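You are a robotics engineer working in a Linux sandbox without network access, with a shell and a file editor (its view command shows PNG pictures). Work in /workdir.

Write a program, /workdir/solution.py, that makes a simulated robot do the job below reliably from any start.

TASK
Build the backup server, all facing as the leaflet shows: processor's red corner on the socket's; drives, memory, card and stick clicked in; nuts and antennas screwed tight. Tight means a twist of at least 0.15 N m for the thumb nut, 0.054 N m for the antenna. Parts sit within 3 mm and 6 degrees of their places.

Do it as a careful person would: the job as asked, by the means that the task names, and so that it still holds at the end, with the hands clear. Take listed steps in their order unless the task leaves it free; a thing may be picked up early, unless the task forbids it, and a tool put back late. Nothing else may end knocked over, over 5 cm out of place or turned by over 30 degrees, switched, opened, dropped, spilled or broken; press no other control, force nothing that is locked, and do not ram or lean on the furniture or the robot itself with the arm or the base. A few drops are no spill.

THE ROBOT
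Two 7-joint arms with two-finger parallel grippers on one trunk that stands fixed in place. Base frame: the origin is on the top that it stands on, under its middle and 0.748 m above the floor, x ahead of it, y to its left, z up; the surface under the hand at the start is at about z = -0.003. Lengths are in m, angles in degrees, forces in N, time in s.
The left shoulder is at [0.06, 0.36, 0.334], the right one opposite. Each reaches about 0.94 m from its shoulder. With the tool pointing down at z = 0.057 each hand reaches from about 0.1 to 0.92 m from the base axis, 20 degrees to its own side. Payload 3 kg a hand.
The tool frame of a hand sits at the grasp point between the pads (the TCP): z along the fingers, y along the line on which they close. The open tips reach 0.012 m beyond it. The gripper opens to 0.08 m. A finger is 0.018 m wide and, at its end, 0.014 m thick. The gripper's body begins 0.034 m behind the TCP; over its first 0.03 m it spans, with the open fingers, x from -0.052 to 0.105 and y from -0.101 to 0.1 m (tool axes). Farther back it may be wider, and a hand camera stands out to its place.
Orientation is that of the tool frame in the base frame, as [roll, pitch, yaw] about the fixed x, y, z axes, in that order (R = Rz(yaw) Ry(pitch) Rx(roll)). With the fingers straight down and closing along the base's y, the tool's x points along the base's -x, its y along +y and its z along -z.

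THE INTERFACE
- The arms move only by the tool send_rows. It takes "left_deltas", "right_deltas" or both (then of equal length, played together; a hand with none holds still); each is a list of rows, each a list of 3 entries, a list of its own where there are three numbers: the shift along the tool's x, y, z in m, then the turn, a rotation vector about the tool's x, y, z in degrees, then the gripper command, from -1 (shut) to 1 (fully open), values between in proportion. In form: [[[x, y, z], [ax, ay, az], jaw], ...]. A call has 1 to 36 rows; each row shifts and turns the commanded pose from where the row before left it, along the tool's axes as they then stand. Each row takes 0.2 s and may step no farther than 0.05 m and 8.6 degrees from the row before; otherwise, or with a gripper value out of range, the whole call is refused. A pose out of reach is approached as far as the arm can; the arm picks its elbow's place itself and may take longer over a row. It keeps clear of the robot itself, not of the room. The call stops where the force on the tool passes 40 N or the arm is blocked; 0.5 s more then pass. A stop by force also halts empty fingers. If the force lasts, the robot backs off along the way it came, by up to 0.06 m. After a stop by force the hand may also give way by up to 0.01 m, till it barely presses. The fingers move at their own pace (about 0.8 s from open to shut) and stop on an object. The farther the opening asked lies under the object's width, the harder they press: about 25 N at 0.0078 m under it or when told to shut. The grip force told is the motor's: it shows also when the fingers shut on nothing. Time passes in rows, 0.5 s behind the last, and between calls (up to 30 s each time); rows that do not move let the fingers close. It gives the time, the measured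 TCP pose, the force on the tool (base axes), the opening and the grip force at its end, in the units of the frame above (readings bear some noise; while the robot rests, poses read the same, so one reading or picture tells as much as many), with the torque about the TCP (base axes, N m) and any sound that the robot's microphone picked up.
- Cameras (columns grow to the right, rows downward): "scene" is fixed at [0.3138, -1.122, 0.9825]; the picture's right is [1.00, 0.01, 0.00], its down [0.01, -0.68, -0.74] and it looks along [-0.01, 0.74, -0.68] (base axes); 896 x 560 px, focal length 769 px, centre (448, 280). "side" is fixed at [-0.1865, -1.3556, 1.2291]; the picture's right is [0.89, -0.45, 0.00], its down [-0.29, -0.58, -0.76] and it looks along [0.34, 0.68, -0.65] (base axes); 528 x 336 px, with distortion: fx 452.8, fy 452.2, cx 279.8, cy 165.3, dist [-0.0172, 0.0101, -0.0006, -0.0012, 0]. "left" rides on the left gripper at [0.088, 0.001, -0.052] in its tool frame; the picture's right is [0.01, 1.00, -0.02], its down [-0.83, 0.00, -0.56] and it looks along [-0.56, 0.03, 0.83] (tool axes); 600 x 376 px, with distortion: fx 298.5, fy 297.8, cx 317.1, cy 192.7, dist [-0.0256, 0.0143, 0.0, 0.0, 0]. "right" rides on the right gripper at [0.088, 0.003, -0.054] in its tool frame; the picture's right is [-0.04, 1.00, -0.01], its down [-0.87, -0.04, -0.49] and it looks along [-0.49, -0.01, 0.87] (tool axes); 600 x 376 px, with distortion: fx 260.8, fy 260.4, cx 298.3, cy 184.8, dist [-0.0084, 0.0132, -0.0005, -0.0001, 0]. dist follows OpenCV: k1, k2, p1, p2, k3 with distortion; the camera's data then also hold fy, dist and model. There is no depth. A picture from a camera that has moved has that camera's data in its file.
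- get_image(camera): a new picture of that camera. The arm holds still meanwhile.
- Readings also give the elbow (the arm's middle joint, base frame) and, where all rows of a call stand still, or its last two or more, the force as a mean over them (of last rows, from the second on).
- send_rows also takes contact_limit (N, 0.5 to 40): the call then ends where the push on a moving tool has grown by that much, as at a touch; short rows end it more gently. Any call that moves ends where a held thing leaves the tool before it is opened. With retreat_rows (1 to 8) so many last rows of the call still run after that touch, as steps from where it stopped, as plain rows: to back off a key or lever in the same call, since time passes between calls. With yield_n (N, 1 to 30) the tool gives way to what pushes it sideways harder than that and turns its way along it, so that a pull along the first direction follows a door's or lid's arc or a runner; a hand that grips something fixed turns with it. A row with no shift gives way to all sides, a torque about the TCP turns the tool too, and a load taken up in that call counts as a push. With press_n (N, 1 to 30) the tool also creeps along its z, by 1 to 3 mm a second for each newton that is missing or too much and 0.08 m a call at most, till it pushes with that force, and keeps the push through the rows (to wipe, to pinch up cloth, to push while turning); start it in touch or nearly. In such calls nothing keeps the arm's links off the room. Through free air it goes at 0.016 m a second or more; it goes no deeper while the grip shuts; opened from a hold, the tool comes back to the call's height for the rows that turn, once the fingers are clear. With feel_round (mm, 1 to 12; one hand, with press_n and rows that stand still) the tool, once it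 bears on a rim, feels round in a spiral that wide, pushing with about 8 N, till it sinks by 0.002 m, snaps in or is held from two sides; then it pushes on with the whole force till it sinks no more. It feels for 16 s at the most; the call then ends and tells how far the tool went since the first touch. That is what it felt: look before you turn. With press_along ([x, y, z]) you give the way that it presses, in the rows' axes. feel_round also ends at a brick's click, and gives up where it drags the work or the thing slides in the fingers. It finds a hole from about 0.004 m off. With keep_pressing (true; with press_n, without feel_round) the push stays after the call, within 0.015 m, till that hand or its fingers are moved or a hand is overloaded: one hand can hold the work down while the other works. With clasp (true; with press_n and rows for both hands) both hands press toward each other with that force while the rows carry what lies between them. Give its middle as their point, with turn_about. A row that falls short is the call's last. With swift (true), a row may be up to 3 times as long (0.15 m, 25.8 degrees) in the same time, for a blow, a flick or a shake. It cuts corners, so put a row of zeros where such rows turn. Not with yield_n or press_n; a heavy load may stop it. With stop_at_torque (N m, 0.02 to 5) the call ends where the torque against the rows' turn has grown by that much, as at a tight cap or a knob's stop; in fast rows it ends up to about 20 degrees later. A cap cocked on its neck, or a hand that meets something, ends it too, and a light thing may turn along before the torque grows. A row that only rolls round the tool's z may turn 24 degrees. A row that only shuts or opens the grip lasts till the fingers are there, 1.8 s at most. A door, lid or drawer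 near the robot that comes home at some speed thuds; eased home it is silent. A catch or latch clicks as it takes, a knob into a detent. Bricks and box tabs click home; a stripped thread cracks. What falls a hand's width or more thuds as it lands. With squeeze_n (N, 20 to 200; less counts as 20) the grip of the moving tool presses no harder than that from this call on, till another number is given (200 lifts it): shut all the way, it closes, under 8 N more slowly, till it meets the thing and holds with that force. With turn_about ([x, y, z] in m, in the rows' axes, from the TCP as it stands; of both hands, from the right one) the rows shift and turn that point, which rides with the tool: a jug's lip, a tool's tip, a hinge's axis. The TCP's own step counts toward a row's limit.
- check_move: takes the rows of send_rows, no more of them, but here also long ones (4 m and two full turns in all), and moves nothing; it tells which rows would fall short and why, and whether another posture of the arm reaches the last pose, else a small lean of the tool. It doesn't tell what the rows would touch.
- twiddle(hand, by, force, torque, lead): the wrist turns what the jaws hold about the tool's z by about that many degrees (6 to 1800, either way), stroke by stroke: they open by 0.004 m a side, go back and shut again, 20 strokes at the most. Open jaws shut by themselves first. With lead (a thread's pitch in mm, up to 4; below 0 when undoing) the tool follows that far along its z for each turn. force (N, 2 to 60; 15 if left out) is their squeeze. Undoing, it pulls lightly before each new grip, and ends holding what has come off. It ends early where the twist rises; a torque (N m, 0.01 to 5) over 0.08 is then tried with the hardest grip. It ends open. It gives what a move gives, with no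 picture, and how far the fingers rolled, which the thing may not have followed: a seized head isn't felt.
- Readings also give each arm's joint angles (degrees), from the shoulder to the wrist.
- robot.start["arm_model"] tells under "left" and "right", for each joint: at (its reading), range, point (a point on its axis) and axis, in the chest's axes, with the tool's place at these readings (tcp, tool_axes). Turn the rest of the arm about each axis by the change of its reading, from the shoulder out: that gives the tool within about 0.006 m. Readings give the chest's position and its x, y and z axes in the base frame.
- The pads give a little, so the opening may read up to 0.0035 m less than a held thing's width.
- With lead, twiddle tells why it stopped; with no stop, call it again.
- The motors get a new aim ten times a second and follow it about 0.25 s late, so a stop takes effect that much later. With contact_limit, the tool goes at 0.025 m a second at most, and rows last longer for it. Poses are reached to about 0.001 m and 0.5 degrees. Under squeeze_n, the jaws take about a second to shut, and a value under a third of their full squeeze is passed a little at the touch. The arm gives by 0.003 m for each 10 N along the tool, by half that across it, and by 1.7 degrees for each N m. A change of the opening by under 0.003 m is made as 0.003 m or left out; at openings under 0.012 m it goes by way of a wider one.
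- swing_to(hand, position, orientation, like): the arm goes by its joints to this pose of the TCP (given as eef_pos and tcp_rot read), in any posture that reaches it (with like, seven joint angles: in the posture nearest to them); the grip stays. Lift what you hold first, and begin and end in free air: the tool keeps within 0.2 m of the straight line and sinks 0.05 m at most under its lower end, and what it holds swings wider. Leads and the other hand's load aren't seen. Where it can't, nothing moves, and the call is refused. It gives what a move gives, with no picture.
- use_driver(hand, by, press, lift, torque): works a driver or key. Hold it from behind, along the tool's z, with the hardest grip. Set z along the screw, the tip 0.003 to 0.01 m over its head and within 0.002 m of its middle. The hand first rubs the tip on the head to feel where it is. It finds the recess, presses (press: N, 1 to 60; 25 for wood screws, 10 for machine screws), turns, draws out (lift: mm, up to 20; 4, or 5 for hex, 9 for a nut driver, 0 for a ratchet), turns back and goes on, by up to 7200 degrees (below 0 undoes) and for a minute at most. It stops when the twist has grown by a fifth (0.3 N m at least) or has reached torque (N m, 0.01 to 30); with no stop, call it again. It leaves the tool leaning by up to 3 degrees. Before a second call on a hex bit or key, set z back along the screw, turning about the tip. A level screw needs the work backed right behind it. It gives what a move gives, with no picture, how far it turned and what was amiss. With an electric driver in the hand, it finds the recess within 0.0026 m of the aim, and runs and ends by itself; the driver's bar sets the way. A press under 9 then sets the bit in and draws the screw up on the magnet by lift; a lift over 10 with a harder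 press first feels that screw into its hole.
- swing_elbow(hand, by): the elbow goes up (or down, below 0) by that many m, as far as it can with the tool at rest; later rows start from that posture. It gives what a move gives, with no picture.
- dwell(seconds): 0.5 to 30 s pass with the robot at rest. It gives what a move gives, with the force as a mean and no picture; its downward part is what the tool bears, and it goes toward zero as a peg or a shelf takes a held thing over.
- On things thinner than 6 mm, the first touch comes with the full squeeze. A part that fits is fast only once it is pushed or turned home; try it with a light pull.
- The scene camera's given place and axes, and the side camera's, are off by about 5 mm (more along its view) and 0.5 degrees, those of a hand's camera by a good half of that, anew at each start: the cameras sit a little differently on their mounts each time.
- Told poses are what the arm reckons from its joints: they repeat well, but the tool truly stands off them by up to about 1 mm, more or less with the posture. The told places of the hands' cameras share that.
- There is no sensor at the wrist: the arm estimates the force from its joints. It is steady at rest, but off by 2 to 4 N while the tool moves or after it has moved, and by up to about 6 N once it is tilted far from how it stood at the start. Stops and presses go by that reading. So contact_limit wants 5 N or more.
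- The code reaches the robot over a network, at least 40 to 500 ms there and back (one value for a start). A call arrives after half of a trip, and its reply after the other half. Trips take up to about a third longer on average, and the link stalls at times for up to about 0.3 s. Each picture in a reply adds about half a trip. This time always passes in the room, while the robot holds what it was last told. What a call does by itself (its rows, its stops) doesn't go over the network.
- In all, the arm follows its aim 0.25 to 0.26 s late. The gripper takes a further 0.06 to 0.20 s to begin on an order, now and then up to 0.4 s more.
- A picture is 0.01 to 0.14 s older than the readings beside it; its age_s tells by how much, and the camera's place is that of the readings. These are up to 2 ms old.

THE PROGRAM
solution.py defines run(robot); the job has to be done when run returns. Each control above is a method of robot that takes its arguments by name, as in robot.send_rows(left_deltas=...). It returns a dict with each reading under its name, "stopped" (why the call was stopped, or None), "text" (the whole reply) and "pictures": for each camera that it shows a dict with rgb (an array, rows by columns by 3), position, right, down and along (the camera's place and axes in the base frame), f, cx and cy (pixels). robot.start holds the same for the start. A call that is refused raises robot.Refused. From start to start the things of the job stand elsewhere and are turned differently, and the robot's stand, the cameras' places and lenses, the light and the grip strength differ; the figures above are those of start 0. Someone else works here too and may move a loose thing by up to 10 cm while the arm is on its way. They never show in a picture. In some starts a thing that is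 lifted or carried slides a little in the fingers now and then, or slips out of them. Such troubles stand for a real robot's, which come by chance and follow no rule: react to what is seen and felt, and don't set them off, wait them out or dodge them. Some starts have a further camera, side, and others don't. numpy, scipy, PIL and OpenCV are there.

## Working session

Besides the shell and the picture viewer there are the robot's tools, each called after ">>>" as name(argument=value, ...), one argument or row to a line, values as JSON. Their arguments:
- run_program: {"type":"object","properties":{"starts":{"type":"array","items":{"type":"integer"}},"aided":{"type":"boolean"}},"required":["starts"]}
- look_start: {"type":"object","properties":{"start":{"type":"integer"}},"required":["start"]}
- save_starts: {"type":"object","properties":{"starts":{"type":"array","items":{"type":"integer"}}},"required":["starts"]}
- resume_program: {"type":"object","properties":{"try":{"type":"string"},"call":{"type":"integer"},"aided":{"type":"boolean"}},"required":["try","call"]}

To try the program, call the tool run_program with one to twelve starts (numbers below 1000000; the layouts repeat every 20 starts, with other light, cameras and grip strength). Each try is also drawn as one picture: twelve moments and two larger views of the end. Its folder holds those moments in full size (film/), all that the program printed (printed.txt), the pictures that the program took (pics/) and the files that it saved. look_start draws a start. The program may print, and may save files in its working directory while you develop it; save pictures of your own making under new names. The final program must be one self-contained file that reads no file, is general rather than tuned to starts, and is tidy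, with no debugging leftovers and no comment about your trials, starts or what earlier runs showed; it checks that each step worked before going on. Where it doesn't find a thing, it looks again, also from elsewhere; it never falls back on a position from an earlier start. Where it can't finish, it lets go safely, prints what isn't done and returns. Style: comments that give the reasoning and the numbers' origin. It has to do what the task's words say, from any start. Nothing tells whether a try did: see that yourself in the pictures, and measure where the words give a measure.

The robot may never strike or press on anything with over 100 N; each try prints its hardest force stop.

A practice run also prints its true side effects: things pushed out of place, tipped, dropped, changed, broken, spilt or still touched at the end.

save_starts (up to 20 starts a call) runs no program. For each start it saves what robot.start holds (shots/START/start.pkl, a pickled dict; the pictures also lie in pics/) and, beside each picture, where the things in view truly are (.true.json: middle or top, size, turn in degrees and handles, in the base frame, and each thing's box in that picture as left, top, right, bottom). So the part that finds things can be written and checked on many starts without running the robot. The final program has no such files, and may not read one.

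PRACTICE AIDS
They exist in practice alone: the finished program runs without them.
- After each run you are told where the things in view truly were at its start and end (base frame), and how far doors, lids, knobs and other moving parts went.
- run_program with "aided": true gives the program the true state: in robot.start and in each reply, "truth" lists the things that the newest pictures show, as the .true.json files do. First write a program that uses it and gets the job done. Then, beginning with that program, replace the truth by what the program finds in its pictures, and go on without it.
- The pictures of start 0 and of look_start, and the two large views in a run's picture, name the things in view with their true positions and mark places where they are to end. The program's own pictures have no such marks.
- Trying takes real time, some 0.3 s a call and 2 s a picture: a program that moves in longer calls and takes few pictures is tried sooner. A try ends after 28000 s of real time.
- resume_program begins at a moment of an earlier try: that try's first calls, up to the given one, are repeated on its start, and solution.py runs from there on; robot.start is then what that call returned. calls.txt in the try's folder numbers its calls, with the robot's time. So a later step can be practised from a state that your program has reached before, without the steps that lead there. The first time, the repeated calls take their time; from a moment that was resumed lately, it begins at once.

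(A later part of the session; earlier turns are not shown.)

```bash
cd /workdir && sed -n 1,330p src/60_job.py
```

```text
# ---------------------------------------------------------------------------------------------
# The job
# ---------------------------------------------------------------------------------------------

CLEAR_HEIGHT = 155          # over the tallest thing (an antenna on the server), wherever it may stand
GENTLE_STEP = 10            # a row's length near things: 50 mm/s, at which a late stop stays under 100 N
ATTEMPTS = 7


class Job:
    def __init__(self, robot):
        self.arms = [Arm(robot, 'left'), Arm(robot, 'right')]
        self.scene = Scene([arm.shoulder for arm in self.arms])
        self.working = None         # the one arm that is over the table
        self.grip = None            # while a part is in the hand
        self.taken_from = None

    # Getting about -----------------------------------------------------------------------------

    def park(self, arm):
        """Take the hand aside, and turn the narrow side of the shoulder to the work."""
        if apart(arm.aim, arm.aside).max() > 5:
            arm.follow(arm.route(arm.aim, arm.aside, arm.aside[2, 3]))
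        arm.swing(arm.aside, -45 * arm.side)

    def use(self, arm):
        """The hands do not keep clear of each other by themselves, so one works at a time."""
        if arm is not self.working:
            if self.working is not None:
                self.park(self.working)
            arm.swing(arm.aside)
            self.working = arm

    def moving(self, arm, pose, grip):
        """The hand at that pose, with what it carries."""
        if grip is None:
            return arm.hand(pose, arm.opening)
        return arm.hand(pose, grip.width) + [grip.part.body.at(pose @ inverse(grip.hold))]

    def clear_height(self, arm, pose, grip):
        """The height of the tool at which it and its load pass over everything but the leaflet."""
        return CLEAR_HEIGHT + pose[2, 3] - min(body.bottom for body in self.moving(arm, pose, grip))

    def way(self, arm, start, end, grip=None):
        """The lowest way that keeps 12 mm from everything, or else the one that keeps farthest."""
        def room(pose):
            return self.scene.room(self.moving(arm, pose, grip), grip and grip.part)

        def ways():
            if length((end - start)[:2, 3]) < 120:
                yield [], arm.route(start, end), []
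                lowest = max(start[2, 3], end[2, 3])
            else:
                lowest = max(self.clear_height(arm, pose, grip) for pose in (start, end))
            for height, straight in itertools.product(lowest + np.array([0, 40, 90, 150, 220]), (0, 50)):
                a, b = (shift(z=np.clip(height - pose[2, 3], 0, straight)) @ pose for pose in (start, end))
                yield [a] * bool(straight), arm.route(a, b, height), [end] * bool(straight)

        tried, enough = [], min(12, room(start) - 0.5, room(end) - 0.5)
        for up, across, down in ways():
            tried.append((up + across + down, min(map(room, across))))
            if tried[-1][1] > enough:
                break
        if best(tried)[1] < min(enough, 5): log('  TIGHT WAY', round(best(tried)[1], 1), round(enough, 1)) #dev
        return best(tried)[0]

    def go(self, arm, pose, step=ROW_SHIFT):
        self.use(arm)
        arm.move(self.way(arm, arm.aim, pose, self.grip), step)

    def look_from(self, arm, poses):
        """A list with the picture from the first of the poses that is free and in reach, if any is."""
        self.use(arm)
        free = (pose for pose in poses if abs(arm.twist(pose)) < 155
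                and self.scene.room(self.moving(arm, pose, self.grip), self.grip and self.grip.part) > 18)
        for pose in itertools.islice(free, 10):
            way = self.way(arm, arm.aim, pose, self.grip)
            if arm.reaches(way):
                arm.follow(way)
                return [self.look(arm)]
        log('  no viewpoint') #dev
        return []

    # Looking -----------------------------------------------------------------------------------

    def look(self, arm):
        view = arm.look()
        if self.grip is not None:
            self.grip.part.body = self.grip.part.body.at(arm.pose @ inverse(self.grip.hold))
            view.load = [self.grip.part.body]
        return view

    def sweep(self, arm, xs, ys):
        """Pictures from over a grid of places; higher ahead, where the leaflet stands 260 mm tall."""
        places = [(x, y) for row, y in enumerate(ys) for x in xs[::-1 if row % 2 else 1]]
        return [view for x, y in places for view in self.look_from(
            arm, (arm.viewpoint(np.array([x, y, max(340, 200 + 0.45 * x)]), 0, 0, (380 - x) / 20 - more)
                  for more in (0, 15, 30)))]

    def sweep_table(self):
        return [view for arm in sorted(self.arms, key=lambda arm: arm is not self.working)
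                for view in self.sweep(arm, (230, 370, 490), arm.side * np.array([440, 270, 100]))]

    def survey(self):
        """Find the server, measure the cameras' mounts on it, and find the parts."""
        scene = self.scene
        views = self.sweep_table()
        scene.server = find_server(views)
        leaflet = find_leaflet(views, scene.server.pose[2, 3])
        scene.fixed.append(leaflet.at(shift(x=-5) @ leaflet.pose))      # it is known no better than that
        middle, around = scene.server.middle, []
        for arm in sorted(self.arms, key=lambda arm: arm is not self.working):
            bearing = np.degrees(np.arctan2(*(middle - arm.shoulder)[1::-1]))
            for twist, slant, distance in ((0, 0, 280), (75, 20, 260), (-10, 38, 240), (-90, 20, 260), (-175, 40, 240)):
                around += self.look_from(arm, (arm.viewpoint(middle, distance + more, bearing + arm.side * twist,
                                                             slant + (30 - slant) * more / 100) for more in (0, 40, 80)))
        around += [view for view in views if view.sees(scene.server.corners).mean() > 0.9]
        for ways in (leeway(4, 8, 0.3, 1.5), leeway(0.7, 1, 0.1, 0.2)):
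            scene.server = calibrate(scene.server, around, ways)
        scene.table = scene.server.pose[2, 3]
        balance(scene.server, around)
        log('server', six(scene.server.pose), scene.server.scale, len(around), 'leaflet', six(leaflet.pose)); dump_cal(self) #dev
        scene.ground, scene.first_views = find_ground(views, scene.server), views
        scene.find_missing(views, WORK_AREA)

    def look_again(self, part):
        """Look for a part round the place where it was last, and then over the whole table."""
        if part.last_seen is not None:
            x, y = np.clip(part.last_seen[0], 260, 440), part.last_seen[1]
            views = self.sweep(self.arms[int(y < 0)], (x - 70, x + 70), (y - 90, y, y + 90))
            self.scene.find_missing(views, area_round(part.last_seen, 170), anywhere=True)
        if part.body is None:
            self.scene.find_missing(self.sweep_table(), WORK_AREA, anywhere=True)
        if part.body is None:
            raise Trouble('it is nowhere to be seen')

    def close_views(self, grip, leaving=False):
        """Two near pictures of a part: one from about where the grip comes, one at a wide angle to it."""
        arm, tool, views = grip.arm, grip.tool, []
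        arm.opening = WIDEST
        aims = [tool, arm.eased(tool_pose(tool[:3, 3], heading_of(tool)), 0.8)]
        aims = aims[:1] if apart(*aims)[1] < 4 else aims
        for angles in [(80, -80, 55, -55, 115, -115), (0, 20, -20, 180)][::-1 if leaving else 1]:
            poses = [(0.5 * back + 0.4 * abs(abs(angle) - angles[0]), aim @ turn(z=angle) @ shift(z=-back))
                     for aim in aims for angle in angles for back in (65, 100, 135, 175)]
            poses.sort(key=lambda pair: pair[0] + arm.effort(pair[1]))
            views += self.look_from(arm, (pose for _, pose in poses))
        return views

    def track_server(self, views):
        """Follow the server's small shifts. False if the last picture does not show it where it was."""
        scene = self.scene
        hiding = scene.bodies(scene.server, self.grip and self.grip.part)
        level_server = scene.server.at(shift(z=scene.table - scene.server.pose[2, 3]) @ scene.server.pose)
        server, _ = fit(level_server, views, leeway(1.5, 0.1, 0, 0.6), hiding, 150)
        score = fit(server, views[-1:], leeway(0.3, 0.1, 0, 0.1), hiding)[1]
        log('  server', len(views), six(inverse(scene.server.pose) @ server.pose), round(score, 2), quiet=score > .45 and apart(scene.server.pose, server.pose).max() < 1.5) #dev
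        if score > 0.35:
            scene.put_server(server)
        return score > 0.35

    def find_server_again(self, arm):
        scene = self.scene
        x, y = np.clip(scene.server.middle[0], 280, 400), scene.server.middle[1]
        views = self.sweep(arm, (x - 70, x + 70), (y - 110, y + 110, y))
        server = scene.server.at(find_server(views).pose)
        server.pose[2, 3] = scene.table
        fits = []
        for start in (scene.server, server):
            scene.put_server(start)
            fits.append(fit(start, views, leeway(4, 0.1, 0, 2), scene.bodies(start, self.grip and self.grip.part), 200))
        scene.put_server(best(fits)[0])
        log('  SERVER AGAIN', six(scene.server.pose), [round(f[1], 2) for f in fits]) #dev

    def measure_near(self, part, views):
        """The part as near pictures show it, or None if they do not show it where it was."""
        scene, kind, before = self.scene, part.kind, part.body
        others, area = scene.bodies(part), area_round(before.middle, before.shape.radius + 20)
        (body, score), enough = scene.measure(faced(kind, before, views, others), views, others, 1.2, True), 0.4
        for attitudes in (UPRIGHT, kind.fallen):
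            for start, _ in scene.search(kind, views, area, others, attitudes):
                if length(start.middle - before.middle) < 15:
                    other, enough = scene.measure(start, views, others, 1.2, True), 0.27    # its colour is there
                    body, score = other if other[1] > score + 0.02 else (body, score)
            if score > 0.45 and lean_of(before.pose) < 45:
                break
        self.note = round(score, 2), enough, round(lean_of(body.pose)) #dev
        if score < enough:
            return None
        if lean_of(body.pose) < 8:                              # it leans in its slot, and the fingers will right it
            body = scene.settled(body)
        angle = yaw_of(inverse(body.pose) @ before.pose)        # of its like faces, keep the one that was planned with
        alike = 180 if lean_of(body.pose) > 45 else 90 if kind is PROCESSOR else min(kind.period, 180)
        return faced(kind, body.at(body.pose @ turn(z=angle - wrap(angle, alike))), views, others)

    def has_left(self, part, views):
        """Whether the pictures show enough of a part's place to tell that it is not there."""
        hiding = self.scene.bodies(part)
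        if sum(edges.share.sum() for edges in edges_of(part.body, views, hiding, 1)) < 40:
            return False
        return fit(part.body, views, leeway(2, 5, 1, 3), hiding, 100)[1] < 0.25

    def locate(self, part, views):
        """Measure a part in near pictures. False if it or a neighbour is not where it was."""
        scene, before = self.scene, part.body
        body = self.measure_near(part, views)
        part.body = body or before
        log('  located', len(views), six(inverse(before.pose) @ part.body.pose), *self.note, true_error(part), faced.note if part.kind.front else '', quiet=self.note[0] > .42 and true_error.size < 1.4 and len(views) > 1 and not self.note[2]) #dev
        gone = [other for other in scene.parts if other is not part and other.body and other.seat is None
                and other.body.gap(before) < 120 and self.has_left(other, views)] + [part] * (body is None)
        for other in gone:
            log('  MOVED', other.kind.name, true_error(other)) #dev
            scene.refuted += [(other.kind, other.body.middle)] * (other is part)
            other.lose()
        for other in gone:
            if other.body is None:
                self.look_again(other)
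        return not gone and (apart(before.pose, part.body.pose) < (12, 16)).all()

    # Taking a part -----------------------------------------------------------------------------

    def in_reach(self, grip, *onwards):
        """Whether the arm can take the part where it is, and carry it to a further pose of the part."""
        arm = grip.arm
        self.use(arm)
        poses = arm.route(arm.aim, grip.tool, self.clear_height(arm, grip.tool, None))
        for pose in onwards:
            poses += arm.route(grip.tool, pose @ grip.hold, self.clear_height(arm, grip.tool, grip))
        return arm.reaches(poses)

    def takers(self, giving_arm, part, seats):
        arms = [arm for arm in self.arms if arm is not giving_arm]
        grips = sorted(grips_from_top(arms, part, seats, self.scene.server), key=lambda grip: grip.cost)
        cheapest = {}                                           # of the seats that one hold can go to
        for grip in grips:
            if grip.cost < 170 and grip.hold.tobytes() not in cheapest and fits_at_seat(grip, self.scene):
                cheapest[grip.hold.tobytes()] = grip
        return list(cheapest.values())

    def grip_to_seat(self, arms, part, seats):
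        """The easiest grip that takes the part straight to one of the seats, if there is any."""
        scene, beyond = self.scene, set()
        grips = (grip for grip in with_room(grips_from_top(arms, part, seats, scene.server), scene)
                 if (grip.arm, grip.hold.tobytes()) not in beyond and fits_at_seat(grip, scene))
        for grip in itertools.islice(grips, 60):
            log('  option', grip.note, grip.arm.name, 'w', round(grip.width), 'lean', round(180 - lean_of(grip.tool)), 'along', round(grip.hold[0, 3]), quiet=grip.note[0] < 70) #dev
            if not self.in_reach(grip):
                beyond.add((grip.arm, grip.hold.tobytes()))
            elif self.in_reach(grip, scene.server.pose @ grip.seat):
                return grip
        return None

    def grip_to_hand(self, arms, part, seats):
        """The easiest grip that takes the part to the other hand, if there is any."""
        takers = {arm: self.takers(arm, part, seats) for arm in arms}
        for grip in itertools.islice(with_room(grips_from_above(arms, part), self.scene), 120):
            if any(self.in_reach(grip, pose) for _, pose in meetings(grip, takers[grip.arm])[:2]):
                log('  pick', grip.note, grip.arm.name, 'w', round(grip.width), 'lean', round(180 - lean_of(grip.tool)), six(grip.hold)) #dev
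                return grip
        return None

    def make_room(self, part):
        """The tall drives may keep the hands off a part. Stand one in a bay, to be clicked in when its turn comes."""
        drives = [other for other in self.scene.parts if other.kind is DRIVE]
        if part.kind is DRIVE or not any(drive.body and drive.seat is None
                                         and length(drive.body.middle - part.body.middle) < 200 for drive in drives):
            return False
        log('  MAKE ROOM') #dev
        self.fill(DRIVE, [bay for bay in BAYS if not any(drive.sits_at(bay) for drive in drives)][-1], loosely=True)
        return True

    def choose(self, part, seats):
        if part.seat is not None:
            seats = [min(seats, key=lambda seat: apart(seat, part.seat)[1])]
        while True:
            if part.body is None:
                self.look_again(part)
            arms = sorted(self.arms, key=lambda arm: arm is not self.working)
            grip = self.grip_to_seat(arms, part, seats) if lean_of(part.body.pose) < 50 else None
            if grip is None and part.seat is None:
                if lean_of(part.body.pose) < 8 and self.make_room(part):
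                    continue
                grip = self.grip_to_hand(arms, part, seats)
                if grip is None and self.make_room(part):
                    continue
            if grip is None:
                part.passed_over += 1
                raise Trouble('no hand gets at it')
            return grip

    def approach(self, grip):
        grip.arm.set_jaws(grip.opening)
        self.go(grip.arm, grip.hover, GENTLE_STEP)

    def close_on(self, grip):
        """From the hover, go over the part and shut the fingers."""
        arm, part = grip.arm, grip.part
        part.missed.append(grip.tool)                           # till it is known to have worked
        if arm.feel_to(grip.tool, 4, 15) and apart(arm.pose, grip.tool)[0] > 2:
            raise Trouble('the fingers met something')
        held = inverse(arm.pose) @ part.body.pose
        arm.set_jaws(0)
        log('  width', round(arm.width, 1), round(grip.width, 1), arm.reply[arm.name + '_grasp_force'], arm.force, quiet=abs(arm.width - grip.width + 1) < 1.5) #dev
        if not max(grip.width - 4.5, 0.9) < arm.width < grip.width + 2.5:       # the pads give by up to 3.5 mm
            raise Trouble('the fingers did not close on it')
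        part.missed.pop()
        # Closing has centred the part between the pads and laid it flat against them.
        across = (held @ grip.hold)[:3, 1]
        held = nudged(held, np.r_[0, -(held @ grip.hold)[1, 3], 0, np.degrees(np.cross(across, [0, 1, 0]))], np.zeros(3))
        grip.hold, grip.width, self.grip, arm.heard = inverse(held), arm.width, grip, ''

    def lift_out(self):
        """Draw the part out of its holder, twisting it to and fro: if it jammed, the light mat would come along."""
        arm, shape = self.grip.arm, self.grip.part.kind.shape
        twist = min(4.5, np.degrees(0.8 / shape.high[0]))       # its ends move by a little more than the slot's play
        steps = [(0, 0, 0.6 * row, 0, 0, twist * np.sin(row * np.pi / 3)) for row in range(1, 25)] + [(0, 0, 24, 0, 0, 0)]
        arm.move([nudged(arm.aim, np.array(step), self.grip.part.body.middle) for step in steps], 2.5)

    def take(self, part, seats):
        for _ in range(4):
            grip = self.choose(part, seats)
            views = [] if part.seat is not None else self.close_views(grip)
            if not views or self.locate(part, views):
                break
        else:
            raise Trouble('its place stays in doubt')
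        self.approach(grip)
        score = fit(part.body, [grip.arm.look()], leeway(0.7, 0.5, 1.5, 1), self.scene.bodies(part))[1]
        log('  pre', round(score, 2), true_error(part), quiet=score > .38 and true_error.size < 1.6) #dev
```

```bash
cd /workdir && sed -n 330,620p src/60_job.py
```

```text
        log('  pre', round(score, 2), true_error(part), quiet=score > .38 and true_error.size < 1.6) #dev
        if score < 0.3 and part.seat is None:                   # someone may have moved it just now
            views = self.close_views(grip)
            if views and not self.locate(part, views):
                raise Trouble('it was moved')
            self.approach(grip)
        self.close_on(grip)
        if part.seat is None:
            self.taken_from = part.body.pose
            self.lift_out()

    def hand_over(self, seats):
        """Hold the part out to the other hand, which looks at it and takes it by its top."""
        giver, scene = self.grip, self.scene
        part, other = giver.part, self.arms[giver.arm is self.arms[0]]
        other.swing(other.aside)
        for taker, pose in meetings(giver, self.takers(giver.arm, part, seats))[:12]:
            if all(grip.arm.reaches(grip.arm.route(grip.arm.aim, pose @ grip.hold, MEETING_PLACE[2] + 20))
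                   for grip in (giver, taker)):
                break
        else:
            raise Trouble('the other hand does not get at it')
        log('  meeting', round(taker.width), six(taker.hold), six(pose)) #dev
        self.go(giver.arm, pose @ giver.hold, 2 * GENTLE_STEP)
        part.body = part.body.at(giver.arm.pose @ inverse(giver.hold))
        self.grip, self.working, scene.other_hand = None, taker.arm, giver.hand(part.body.pose, giver.width)
        try:
            views = self.close_views(taker)
            body, score = fit(part.body, views, leeway_about(giver.tool, part.body, (2, 1, 2, 1, 4, 1)),
                              scene.other_hand, 200)
            log('  offered', len(views), six(inverse(part.body.pose) @ body.pose), round(score, 2), true_error(part, body)) #dev
            if score < 0.25:
                raise Trouble('it is not seen in the fingers')
            part.body = body
            self.approach(taker)
            self.close_on(taker)
        finally:
            keeper, leaver = (taker, giver) if self.grip else (giver, taker)
            self.grip, self.working, scene.other_hand = keeper, keeper.arm, []
            leaver.arm.set_jaws(leaver.width + 8)
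            leaver.arm.follow([leaver.arm.aim @ shift(z=-110)], GENTLE_STEP)
            self.park(leaver.arm)

    # Putting it in -----------------------------------------------------------------------------

    def over_seat(self, height, beside=(0, 0)):
        """The tool's pose with the part that far over its home."""
        return self.scene.server.pose @ self.grip.seat @ shift(*beside, height) @ self.grip.hold

    def off_seat(self):
        """Where the held part is, seen from its home."""
        return inverse(self.scene.server.pose @ self.grip.seat) @ self.grip.arm.pose @ inverse(self.grip.hold)

    def bring(self, rim):
        """Carry the part over its seat, and see that the server is still there before going lower."""
        arm, views = self.grip.arm, []
        for height, step in ((CLEAR_HEIGHT - self.grip.seat[2, 3], 3 * GENTLE_STEP), (rim + 16, GENTLE_STEP)):
            self.go(arm, self.over_seat(height), step)
            views.append(self.look(arm))
            if not self.track_server(views):
                before = self.scene.server.pose
                self.find_server_again(arm)
                if apart(before, self.scene.server.pose).max() > 3:
                    raise Trouble('the server is not where it was')
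                self.go(arm, self.over_seat(height), step)

    def enter(self):
        """Get the part into the mouth of its seat.

        The play is some 0.3 mm a side, and camera and arm are good to 0.5 mm. So the part is set down
        lightly, and where it bears on the rim it is lifted and set down a little beside, in the order
        of a sunflower's seeds. Nothing is dragged over the rim.
        """
        grip, arm, kind = self.grip, self.grip.arm, self.grip.part.kind
        rim = expected = (kind.rim - kind.floor) * self.scene.server.scale
        self.bring(rim)
        seed, height, probes = 0, rim + 6, []
        notes = [] #dev
        for count in range(45):
            beside = 0.45 * np.sqrt(seed) * np.array([np.cos(2.4 * count), np.sin(2.4 * count)])
            if probes and min(probes)[0] < rim - 2.5:           # as the rim has turned out, that one was in
                beside, probes = min(probes)[1:], []
            arm.move([shift(z=max(height, rim) + 4 - self.off_seat()[2, 3]) @ arm.pose,
                      self.over_seat(max(height, rim) + 4, beside)], 4)
            arm.feel_to(self.over_seat(rim - min(5.5, expected + 1.5), beside), 1.6, 14)
            height = self.off_seat()[2, 3]
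            notes.append(np.r_[self.off_seat()[:2, 3], height - expected].round(1)) #dev
            if height < rim - min(2.5, 0.55 * expected) or 'snap' in arm.heard:
                log('  entered', len(notes), *notes[:-1][:2], notes[-1], quiet=len(notes) < 3) #dev
                grip.hold = shift(*self.off_seat()[:2, 3], rim - expected) @ grip.hold
                grip.part.seat = grip.seat
                return
            probes.append((height, *beside))
            seed = 0 if height > rim + 1.5 or count == 12 else seed + 1
            rim = max(rim, height)                              # the part may have slid down in the fingers
        log('  not entered', *notes[:8]) #dev
        raise Trouble('it does not enter its seat')

    def lower(self):
        """Lower the part in its seat till it bears."""
        for height, step in ((10, 4), (-1.5, 1.6)):
            if self.off_seat()[2, 3] > height + 2:
                self.grip.arm.feel_to(shift(z=height - self.off_seat()[2, 3]) @ self.grip.arm.aim, step, 12)

    def push_home(self):
        """Push no harder than it takes: catches want 5 to 25 N. True if it feels and sounds like home."""
        arm, kind = self.grip.arm, self.grip.part.kind
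        hardest, stalled = 32 if kind.clicks else 20 if kind is CELL else 0, 0
        notes = [] #dev
        for _ in range(30):
            height, force = self.off_seat()[2, 3], arm.force
            home = 'snap' in arm.heard if kind.clicks else height < 1
            stalled = stalled + 1 if length(force) > max(hardest, 12) else 0
            notes.append((round(height, 1), round(force[2]))) #dev
            bears = (arm.pose - arm.aim)[2, 3] > 1.2 and force[2] > 4
            if bears and (home or not hardest) or stalled > 3 or height < -5:       # the last: it slides in the fingers
                break
            # A millimetre more is 3 to 6 N. The arm bends aside under a push; 0.1 mm a newton undoes most of that.
            aside = 0.1 * (force[:2] - force[:2].clip(-2, 2))
            arm.lean_on(shift(*aside, 0 if stalled else -1) @ arm.aim)
        log('  pushed', len(notes), *notes[:-1][-2:], notes[-1], force[:2], six(self.off_seat()), arm.heard, quiet=len(notes) < 12 and abs(height) < 1.2) #dev
        arm.lean_on(shift(z=(arm.pose - arm.aim)[2, 3] - 0.3) @ arm.aim)
        return home and abs(height) < 1.5 and kind is not PROCESSOR     # its socket is too shallow to go by feel

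    def screw(self):
        """Screw it home, with two thirds more than the twist asked for: the arm only estimates it.

        True if that took two turns or more, as a thread does that has been met squarely.
        """
        arm, rolled = self.grip.arm, 0
        for _ in range(6):
            stopped = arm.call('twiddle', hand=arm.name, by=1800, force=25, lead=1,
                               torque=self.grip.part.kind.tight * 5 / 3)
            show(self, 'twiddle') #dev
            rolled += arm.reply.get('fingers rolled', 0)
            if stopped and 'torque asked for' not in stopped:
                self.grip.part.missed.append(arm.pose)
                raise Trouble(stopped)
            if stopped:
                return rolled > 720
        raise Trouble('it did not come tight')

    def let_go(self):
        grip, arm, part = self.grip, self.grip.arm, self.grip.part
        part.body = part.body.at(arm.pose @ inverse(grip.hold))
        if part.seat is not None:
            part.seat = grip.seat @ shift(z=max(self.off_seat()[2, 3], 0))
            self.scene.put_server(self.scene.server)
        self.grip = None
        arm.set_jaws(grip.width + 6)
        arm.rise(length(grip.lift) + 25)

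    def inspect(self, grip):
        """See from two sides how the part sits. True if it is well inside the task's 3 mm and 6 degrees."""
        part, scene, kind = grip.part, self.scene, grip.part.kind
        views = self.close_views(grip, leaving=True)
        self.track_server(views)
        home, others = part.body.at(scene.server.pose @ grip.seat), scene.bodies(part)
        seen, score = best(fit(faced(kind, body, views, others) if kind is PROCESSOR else body, views, ways, others)
                           for body in (home, part.body) for ways in (leeway(0.4, 0.4, 0.3, 0.5), leeway(1, 2, 2, 1)))
        off, angle = seen.middle - home.middle, lean_of(seen.pose) if kind.tight else apart(seen.pose, home.pose)[1]
        log('  seated', off.round(1), round(angle, 1), round(score, 2), 'true', true_error(part, home), quiet=length(off) < 1.2 and angle < 2 and score > .4 and true_error.size < 1.5) #dev
        if score < 0.25:
            part.lose()
        elif length(off) < 2.2 and angle < 4.5:
            return True
        elif (kind.clicks or kind.tight) and length(off[:2]) < 3:
            part.seat = grip.seat @ shift(z=max(off[2], 0))
            scene.put_server(scene.server)
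        else:
            part.body, part.seat = seen, None       # it is lifted and set in anew
        return False

    def put_back(self):
        """Set the held part down where it was taken."""
        arm, tool = self.grip.arm, self.taken_from @ self.grip.hold
        self.go(arm, shift(z=25) @ tool, 2 * GENTLE_STEP)
        arm.feel_to(shift(z=-2) @ tool, 2, 10)
        self.let_go()

    # The whole ---------------------------------------------------------------------------------

    def install(self, part, seats, loosely):
        if self.grip is None:
            self.take(part, seats)
        if self.grip.seat is None:
            self.hand_over(seats)
        grip = self.grip
        if part.seat is None:
            self.enter()
        self.lower()
        if loosely or part.kind.tight and not grip.screws:
            self.let_go()
            if not loosely:                         # it stands on its post till a hand comes that can screw it
                self.install(part, seats, False)
            return
        sure = self.push_home()
        if part.kind.tight:
            sure = self.screw()
        self.let_go()
        if not sure and not self.inspect(grip):
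            raise Trouble('it is not home')
        part.seat, part.home = grip.seat, True
        self.scene.put_server(self.scene.server)

    def recover(self):
        """After a trouble, get the hand into free air and find out what has become of its part."""
        arm, grip = self.working, self.grip
        if arm is None:
            return
        arm.follow([arm.pose])
        if grip is not None and arm.width < grip.width / 2:
            off = self.off_seat() if grip.seat is not None else shift(x=np.inf)
            if length(off[:2, 3]) < 3 and off[2, 3] < grip.part.kind.rim - grip.part.kind.floor + 20:
                grip.part.seat = grip.seat          # it may have dropped into its seat
            else:
                grip.part.body, self.grip = grip.part.body.at(arm.pose @ inverse(grip.hold)), None
                grip.part.lose()
        if self.grip is not None and grip.part.seat is not None:
            self.let_go()
            self.inspect(grip)
        elif arm.aim[2, 3] < CLEAR_HEIGHT:
            if self.grip is None:
                arm.set_jaws(max(arm.opening, arm.width + 6))
            arm.rise(40)

    def fill(self, kind, place, loosely=False):
        """Get a part of that kind home at the place. The one nearest to the robot goes first, while there is room."""
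        scene, part, held = self.scene, None, 0
        seats = [scene.seat(kind, place, angle) for angle in range(0, 360, kind.period)]
        for attempt in range(ATTEMPTS):
            try:
                if attempt:
                    self.recover()
                    held = held + 1 if self.grip else 0
                    if held == 2 or held and self.grip.part is not part:
                        self.put_back()
                free = [other for other in scene.parts if other.kind is kind and (other.seat is None or other.sits_at(place))]
                part = min(free, key=lambda other: (other.seat is None, other.passed_over, other is not part,
                                                    other.body.middle[0] if other.body else 0))
                log('==', kind.name, part.body and part.body.middle.round(), '%ds' % REC.t) #dev
                return self.install(part, seats, loosely)
            except Trouble as trouble:
                why = trouble
                log('  TROUBLE', str(trouble)[:80]) #dev
            except Exception: log(__import__('traceback').format_exc()[-700:]); why = 'CRASH'; break #dev
        raise Trouble(f'{kind.name}: {why}')

    def build(self):
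        """Do the leaflet's steps in their order."""
        for arm in self.arms:
            arm.follow([shift(z=max(340 - arm.aim[2, 3], 0)) @ arm.aim])
        for arm in sorted(self.arms, key=lambda arm: -arm.side * arm.aim[1, 3]):
            self.park(arm)
        self.survey()
        for kind in LEAFLET_ORDER:
            for place in kind.places:
                try: self.fill(kind, place); continue #dev
                except Trouble as trouble: log('GIVEN UP', trouble); self.leave_off(); continue #dev
                self.fill(kind, place)

    def leave_off(self):
        """Set down what is still in the hand, and take the hand away."""
        for step in (self.recover, lambda: self.grip and self.put_back(),
                     lambda: self.working and self.park(self.working)):
            try:
                step()
            except Trouble as trouble:
                print('While leaving off:', trouble)


def run(robot):
    robot = start_log(robot) #dev
    job = Job(robot)
    try:
        job.build()
    except Trouble as trouble:
        print('Stopped:', trouble)
    job.leave_off()
    left = [part.kind.name for part in job.scene.parts if not part.home]
    print('Not done: ' + ', '.join(left) if left else 'The server is built.')
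```

```bash
cd /workdir && cat src/10_head.py src/30_models.py
```

```text
import itertools
from dataclasses import dataclass, replace

import cv2
import numpy as np
from scipy.spatial.transform import Rotation


# ---------------------------------------------------------------------------------------------
# The kit. Sizes are those of the parts at a tray length of 280 mm; the common scale is measured.
# A part stands on its origin, is thinnest along its y, and shows its label or chip towards -y.
# ---------------------------------------------------------------------------------------------

FRONT = turn(x=90)                  # lays a drawing in (x, height) on a part's front
BACK = turn(z=180) @ FRONT
UPRIGHT, FLAT, ON_EDGE, UPSIDE_DOWN = (turn(),), (FRONT, BACK), (turn(y=90), turn(y=-90)), (turn(x=180),)
SOCKET = (-83, -36)
STUDS = [(-119, -36), (-47, -36)]
POSTS = [(36, 68), (116, 68)]
MEMORY_SLOTS = [(-83, 54), (-83, 24)]
BAYS = [(34, -4), (62, -4), (90, -4), (118, -4)]
CARD_SLOT, CELL_SLOT, STICK_SLOT = (-12, 40), (-12, -50), (76, -66)
PRINT_TOP = 19


def slot(place, outer, mouth, top, edges):
    return [block(*place, *outer, PRINT_TOP, top, edges=edges), mark(oblong(*place, *mouth, top))]


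def server_pieces():
    pieces = [block(0, 0, 280, 174, 0, 16, edges=''), block(0, 0, 270, 164, 16, PRINT_TOP, edges='t'),
              block(76, -4, 107.6, 81.7, PRINT_TOP, 56, edges='ts'),
              block(*SOCKET, 47.4, 47.4, PRINT_TOP, 23, edges='b')]
    pieces += [mark(oblong(*bay, 10.5, 71, 56)) for bay in BAYS]
    for place in MEMORY_SLOTS:
        pieces += slot(place, (77, 12), (68.6, 3.6), 29, 'tsb')
    pieces += slot(CARD_SLOT, (12, 63), (3.7, 54.7), 29, 'ts')
    pieces += slot(CELL_SLOT, (11.8, 29), (4.2, 21.2), 28, 'ts')
    pieces += slot(STICK_SLOT, (19, 11.4), (12.6, 5), 32, 'ts')
    for angle in (0, 90, 180, 270):
        corner = shift(*SOCKET) @ turn(z=angle)
        pieces += [block(side * 18, 21.5, 11.5, 4.4, 23, 26.5, edges='', at=corner) for side in (-1, 1)]
        wall = [(23.7, 23.7), (12.2, 23.7), (12.2, 19.3), (19.3, 19.3), (19.3, 12.2), (23.7, 12.2)]
        pieces.append(mark([(x, y, 26.5) for x, y in wall], at=corner))
    for stud, post in zip(STUDS, POSTS):
        pieces += [rod(*stud, 5, 5, PRINT_TOP, 80, edges=''), rod(*post, 10, 5, PRINT_TOP, 39, edges='')]
    return pieces


SERVER = Shape(server_pieces(), 3.0)
TRAY = Shape(SERVER.pieces[:2])

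# An A3 sheet that leans back by 30 degrees, with the dark view from above in its lowest row.
LEAN_BACK = turn(z=-90) @ turn(x=60)
LEAFLET = Shape([block(0, 148.5, 420, 297, -4, 0, 't', LEAN_BACK), mark(oblong(119, 46, 112, 70, 0), at=LEAN_BACK)], 6)
MAT, PEDESTAL = 8.4, 17.6           # what the parts stand on, over the table
HOLDER_TOP = 30                     # of the tallest holder on a mat


@dataclass(eq=False)
class Kind:
    """A sort of part."""

    name: str
    shape: Shape
    colour: str             # by which it stands out ...
    depths: tuple           # ... this far under its top
    places: list            # of its seats on the server
    yaw: float              # on the server, as the leaflet shows it
    period: int             # the turn after which it looks the same
    rim: float              # the height of its bottom where it first meets its seat,
    floor: float            # and where it is home
    tips: float             # how far over its bottom the fingertips stay, clear of holder and seat
    headings: int           # the hand can take it at each multiple of this turn
    fallen: tuple = FLAT    # how else it may lie
    clicks: bool = False
    tight: float = 0.0      # the twist in N m that the task asks of a screwed part
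    front: tuple = ()       # two points that tell how it faces: the first is the redder one


PROCESSOR = Kind(
    'processor', Shape([block(0, 0, 37.5, 37.5, 0, 2, 'b'), block(0, 0, 34.8, 34.8, 2, 5.2, 'tb'),
                        mark([(-17, -17, 5.2), (-5, -17, 5.2), (-17, -5, 5.2)])]),
    'steel', (0.5,), [SOCKET], yaw=0, period=360, rim=26.5, floor=23, tips=0.4,
    headings=90, fallen=(), front=((-13.5, -13.5, 5.8), (-4, -4, 5.8)))
MEMORY = Kind(
    'memory module', Shape([block(0, 0, 68, 3, 0, 32), *(mark(oblong(x, 19.8, 12.2, 14.5, 1.6), at=face)
                                                         for x in (-24, -8, 8, 24) for face in (FRONT, BACK))], 3),
    'teal', (1.5,), MEMORY_SLOTS, yaw=0, period=180, rim=29, floor=21, tips=13,
    headings=90, clicks=True)
CARD = Kind(
    'network card', Shape([block(0, 0, 54, 3, 0, 48), block(0, 27, 25.5, 23, 1.5, 4, 't', FRONT)]),
    'red', (3,), [CARD_SLOT], yaw=90, period=360, rim=29, floor=21, tips=27,
    headings=90, clicks=True, front=((20, -1.8, 30), (0, -4.3, 30)))
CELL = Kind(
    'coin cell', Shape([rod(0, 10, 20, 20, -1.6, 1.6, at=FRONT)]),
    'steel', (1.5,), [CELL_SLOT], yaw=90, period=180, rim=28, floor=20.5, tips=10.5, headings=90)
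HEAT_SINK = Kind(
    'heat sink', Shape([block(0, 0, 88, 48, 0, 4), *(mark(ring(x, 0, 6.8, 4, 12)) for x in (-36, 36)),
                        *(block(4.8 * k, 0, 2, 48, 4, 28, 'ts' if abs(k) == 5 else 't') for k in range(-5, 6))], 4),
    'steel', (24.5,), [SOCKET], yaw=0, period=180, rim=80, floor=28.5, tips=8,
    headings=180, fallen=FLAT + UPSIDE_DOWN)
FAN = Kind(
    'cooling fan', Shape([block(0, 0, 88, 50, 0, 12), mark(ring(0, 0, 44.4, 12)), mark(ring(0, 0, 18, 11.6)),
                          *(mark(ring(x, 0, 7, 12, 12)) for x in (-36, 36))], 3),
    'black', (1,), [SOCKET], yaw=0, period=180, rim=80, floor=56.5, tips=2, headings=180)
NUT = Kind(
    'thumb nut', Shape([rod(0, 0, 22, 22, 4, 16), rod(0, 0, 12, 12, 0, 4, 'sb'), mark(ring(0, 0, 5.5, 16, 12))]),
    'yellow', (2,), STUDS, yaw=0, period=30, rim=80, floor=68.5, tips=5,
    headings=30, fallen=FLAT + UPSIDE_DOWN, tight=0.15)
ANTENNA = Kind(
    'antenna', Shape([rod(0, 0, 12, 8, 14, 100, 'ts'), rod(0, 0, 12, 12, 0, 14, 'sb')], 4),
    'black', (8, 60), POSTS, yaw=0, period=30, rim=39, floor=30.3, tips=78,
    headings=30, tight=0.054)
STICK = Kind(
    'boot stick', Shape([block(0, 0, 17.2, 7.4, 13, 51.5), block(0, 0, 12, 4.5, 0, 13, 'sb')]),
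    'yellow', (4,), [STICK_SLOT], yaw=0, period=180, rim=32, floor=21, tips=38,
    headings=90, fallen=FLAT + ON_EDGE, clicks=True)
DRIVE = Kind(
    'hard drive', Shape([block(0, 0, 70, 9.5, 0, 100), mark(oblong(0, 68, 58, 48, 4.8), at=FRONT)], 3),
    'steel', (1,), BAYS, yaw=90, period=360, rim=56, floor=20.5, tips=80,
    headings=90, fallen=FLAT + ON_EDGE, clicks=True, front=((0, -5.1, 87), (0, -5.1, 96)))
LEAFLET_ORDER = [PROCESSOR, MEMORY, CARD, CELL, HEAT_SINK, FAN, NUT, ANTENNA, STICK, DRIVE]
PLAINEST_FIRST = [FAN, HEAT_SINK, MEMORY, DRIVE, CARD, STICK, ANTENNA, PROCESSOR, NUT, CELL]

# The hand in the tool's frame (a finger from its pad outwards), and its camera in its own.
TIP = 12
FINGER = Shape([block(0, 7, 18, 14, -6, TIP), Piece(oblong(0, 20, 21, 12, -22), oblong(0, 10, 18, 8, -6)),
                block(0, 20, 27, 28, -36, -24)])
PALM = Shape([Piece(oblong(0, 0, 62, 206, -105), oblong(0, 0, 38, 200, -34)), block(-36, 0, 32, 34, -82, -49),
              rod(0, 0, 96, 96, -270, -105), block(0, 0, 40, 190, -150, -105)])
CAMERA = Shape([block(0, 0, 28, 28, -26, 2), block(0, 45, 10, 62, -20, -8)])
COLUMN = Shape([rod(0, 0, 160, 160, -340, 60)])         # under a shoulder; the robot keeps the hands off it
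```

```bash
cd /workdir && ls runs | tail -8; cat dev/raw.py; cat dev/log.py; for s in 45 46 48 51 56 59; do echo == $s; grep -n "twiddle\|== thumb" runs/020_*$s/log.txt 2>/dev/null | cut -c1-190 | head -14; done
```

```text
018_start9
019_start6
020_start45
020_start46
020_start48
020_start51
020_start56
020_start59
import sys,pickle,numpy as np
run,a,b=sys.argv[1],int(sys.argv[2]),int(sys.argv[3]); only=sys.argv[4] if len(sys.argv)>4 else ''
f=open('/workdir/runs/%s/rec.pk'%run,'rb'); n=-1; base=None
F=lambda v,d=1:' '.join(('%.'+str(d)+'f')%x for x in v)
while n<b:
    name,kw,r=pickle.load(f)
    if not isinstance(r,dict):
        if n>=a: print(r[:150])
        continue
    n+=1
    if n<a or 'time' not in r or name in('get_image','check_move'): continue
    h=kw.get('hand') or ('left' if 'left_deltas' in kw else 'right'); p=np.array(r[h+'_eef_pos'])*1e3
    if only=='c' and 'contact_limit' not in kw: continue
    if base is None: base=p.round(); print('base',base,h,r[h+'_tcp_rot'],F(r[h+'_joint angles'],0))
    s=r['stopped'] or ''; s='T' if 'as was asked' in s else s.replace('stopped in row ','').replace(' hand)','')[:150 if only=='v' else 50]
    print(n,name[:2]+'c'*('contact_limit' in kw),F(p-base),'|',F(r[h+'_force'],0),'|',F([r[h+'_gripper_width']*1e3]),s,r.get('heard') or '',(F(r[h+'_joint angles'],0)+' '+' '.join(str(v)[:170] for k,v in r.items() if 'short' in k)) if only=='v' else '')

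np.set_printoptions(precision=2, suppress=True, linewidth=200)
def start_log(robot):
    global REC, LOG
    REC = Recorder(robot); LOG = open('log.txt', 'w'); return REC
def log(*a, quiet=False):
    print('%s%d' % ('~' * bool(quiet), REC.n), *a, file=LOG, flush=True)
def six(T): return np.r_[T[:3, 3], rotvec(T)].round(1)
def dump_cal(job): _pk.dump((job.scene.server.pose, job.scene.server.scale, {a.name: a.mount.error for a in job.arms}, {a.name: a.mount.white for a in job.arms}), open('cal.pk', 'wb'))
def true_error(part, body=None):
    body = body or part.body
    t = min([t for t in REC.truth or [] if t['name'] == part.kind.name], key=lambda t: length(np.array(t['centre']) * 1e3 - body.middle), default=None)
    true_error.size = length(np.array(t['centre']) * 1e3 - body.middle) if t else 0
    if t: return '%s y%d t%d' % (((np.array(t['centre']) * 1e3 - body.middle) @ body.pose[:3, :3]).round(1), 0 if part.kind.tight else round(wrap(t['yaw'] + part.kind.yaw - yaw_of(body.pose), part.kind.period)), t['tilt'])
def show(job, name):
    a = job.grip.arm; r = a.reply
    log('  ' + name, six(job.off_seat()), round(a.width, 1), (r['stopped'] or '').split('): ')[-1][:40], r.get('heard') or '', r.get('fingers rolled') or '')
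class TimeUp(BaseException): pass
CAP = 2400
_log = log
def log(*a, quiet=False):
    _log(*a, quiet=quiet)
    if REC.t > CAP: raise TimeUp()
_run = run
def run(robot):
    try: _run(robot)
    except TimeUp: print('TIME UP'); _log('TIME UP')
    _log('END %ds' % REC.t)
== 45
119:570 == thumb nut [362. 142.   5.] 808s
128:595   twiddle [  0.1   1.2   2.2   0.8  -0.3 179.4] 30.6   901.0
129:596   twiddle [ -0.8   4.5   0.9  -0.2  -1.4 178.6] 29.5   900.0
130:597   twiddle [  -1.5    4.4    0.4    0.4    1.1 -114.2] 29.6 the twist at the wrist rose to the torqu  149.0
131:599 == thumb nut [384. 109.   5.] 991s
139:635 == thumb nut [372. 158.   5.] 1020s
148:660   twiddle [  -0.6    1.1    1.9   -0.9   -0.5 -130.6] 31.9   1030.0
149:661   twiddle [  -0.4    1.    -1.1   -0.2   -0.2 -131.5] 31.9   900.0
151:662   twiddle [ -0.1   0.4  -2.1   0.2   0.1 -12.3] 31.5 it turns too hard, or the strokes slip,   415.0
155:671 == thumb nut [379.  23.  61.] 1235s
160:682   twiddle [ 0.1  1.3 -0.7  0.1 -0.2 -7. ] 29.6 the twist at the wrist rose to the torqu  61.0
172:718   twiddle [ 1.   0.6  0.8  0.4 -0.5 17.9] 14.6 the twist at the wrist rose to the torqu  920.0
185:761   twiddle [-1.3  0.2  0.1 -0.   0.9  3.6] 14.6 the twist at the wrist rose to the torqu  946.0
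== 46
274:1187 == thumb nut [350. 225.  14.] 2108s
283:1213   twiddle [ -0.8  -0.2   3.2   0.6  -0.  179.4] 33.4   1080.0
284:1214   twiddle [  0.9   0.1   1.   -1.1  -0.6 178.6] 32.4   1080.0
285:1215   twiddle [  1.    0.   -0.5  -0.6  -0.3 178. ] 32.4   900.0
287:1216   twiddle [   1.2   -0.3   -0.8    1.1   -0.3 -140.7] 32.6 it turns too hard, or the strokes slip,   286.0
291:1225 == thumb nut [421.  50.  76.] 2392s
== 48
133:516 == thumb nut [345. 107.  14.] 878s
142:541   twiddle [  1.2   1.5   4.6   0.2   0.2 179.4] 32.8   1080.0
143:542   twiddle [  0.8   1.4   2.2  -0.8  -0.9 178.9] 32.8   900.0
144:543   twiddle [   0.9    1.     1.4    1.7   -0.  -137.7] 33.9   856.0
145:544   twiddle [   1.1    0.7    1.1    1.1   -0.3 -143.1] 33.9 the twist at the wrist rose to the torqu  2.0
146:546 == thumb nut [448.  66.  13.] 1127s
155:571   twiddle [  2.    0.6   3.3  -1.5   0.3 169.4] 32.8   1090.0
156:572   twiddle [ -1.1   0.9   3.1   0.   -0.5 -53.1] 33.1 the twist at the wrist rose to the torqu  451.0
313:785   twiddle [ -0.6   1.2   0.6   1.   -1.  178.2] 16.0   721.0
314:786   twiddle [ 0.1  1.  -0.6  1.  -0.4 95.7] 16.0 the twist at the wrist rose to the torqu  433.0
== 51
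86:369 == thumb nut [280. 148.  10.] 608s
99:449 == thumb nut [280. 148.  11.] 697s
112:500   twiddle [   0.6    0.6    2.9    0.3    0.2 -130.8] 29.5   551.0
113:501   twiddle [   0.6   -0.5    2.1    1.1   -0.5 -131.9] 31.6   600.0
114:502   twiddle [   0.7    0.9    1.     0.1   -0.5 -132.2] 31.6   420.0
115:503   twiddle [   1.2    1.7    0.5   -0.4   -0.5 -132.6] 29.5   420.0
116:504   twiddle [   1.2    2.     0.7   -1.3   -0.1 -132.7] 31.6   420.0
117:505   twiddle [   1.3    2.5   -0.5   -1.1    0.5 -133.4] 31.6   420.0
121:514 == thumb nut [ 225. -104.   68.] 1133s
126:525   twiddle [ -1.1   0.   -0.5  -0.1   0.1 -53.4] 29.5 the twist at the wrist rose to the torqu  95.0
138:561   twiddle [ -0.4   0.2  -1.1  -0.1   0.8 -30.2] 14.7 the twist at the wrist rose to the torqu  966.0
148:588   twiddle [ -0.   -0.3  -0.6  -0.3   0.4 -18. ] 14.7 the twist at the wrist rose to the torqu  951.0
== 56
88:324 == thumb nut [390. 147.   6.] 511s
97:349   twiddle [  0.1   0.5   2.7  -1.   -0.2 178.6] 30.8   1080.0
98:350   twiddle [  3.4  11.9   1.7  -0.3   0.5 177.6] 31.2   900.0
99:351   twiddle [   3.5   17.8   -0.6   -0.4   -0.5 -135.3] 30.0 the twist at the wrist rose to the torqu  509.0
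100:353 == thumb nut [501. 172.   6.] 730s
108:388 == thumb nut [398. -39. 259.] 771s
113:399   twiddle [   0.1    0.3   11.    -0.5    0.1 -140.3] 32.0   1040.0
114:400   twiddle [  -0.3   -0.4   14.7   -0.7    0.3 -140.2] 30.8   900.0
115:401   twiddle [   0.5    0.2   16.7   -0.2    0.3 -140.7] 29.6   900.0
117:402   twiddle [ 0.6 -1.6 19.3 -0.5  0.6 38.9] 0.0 the grip shut on nothing  360.0
121:411 == thumb nut [211. -45.  83.] 1019s
128:498 == thumb nut None 1113s
132:577 == thumb nut None 1205s
136:656 == thumb nut None 1295s
== 59
101:418 == thumb nut [497. 118.  12.] 673s
110:443   twiddle [ -0.3   0.2  -0.1  -0.1   0.3 159.3] 31.7   1100.0
111:444   twiddle [  5.6   0.6  -3.9  -0.4   0.3 158.3] 31.4   900.0
112:445   twiddle [  9.8   1.1  -4.5  -0.4   0.6 157.1] 51.5   720.0
114:446   twiddle [11.1 -1.6 -4.4 -0.7 -0.7 -4. ] 0.0 the grip shut on nothing  41.0
116:449 == thumb nut None 960s
126:508 == thumb nut None 1045s
130:587 == thumb nut None 1148s
134:666 == thumb nut None 1247s
138:745 == thumb nut None 1348s
141:767 == thumb nut [544. 148.   4.] 1382s
146:783 == thumb nut [549. 149.   5.] 1425s
148:784 == thumb nut [584.  37.  56.] 1432s
150:785 == thumb nut [584.  37.  56.] 1436s
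```

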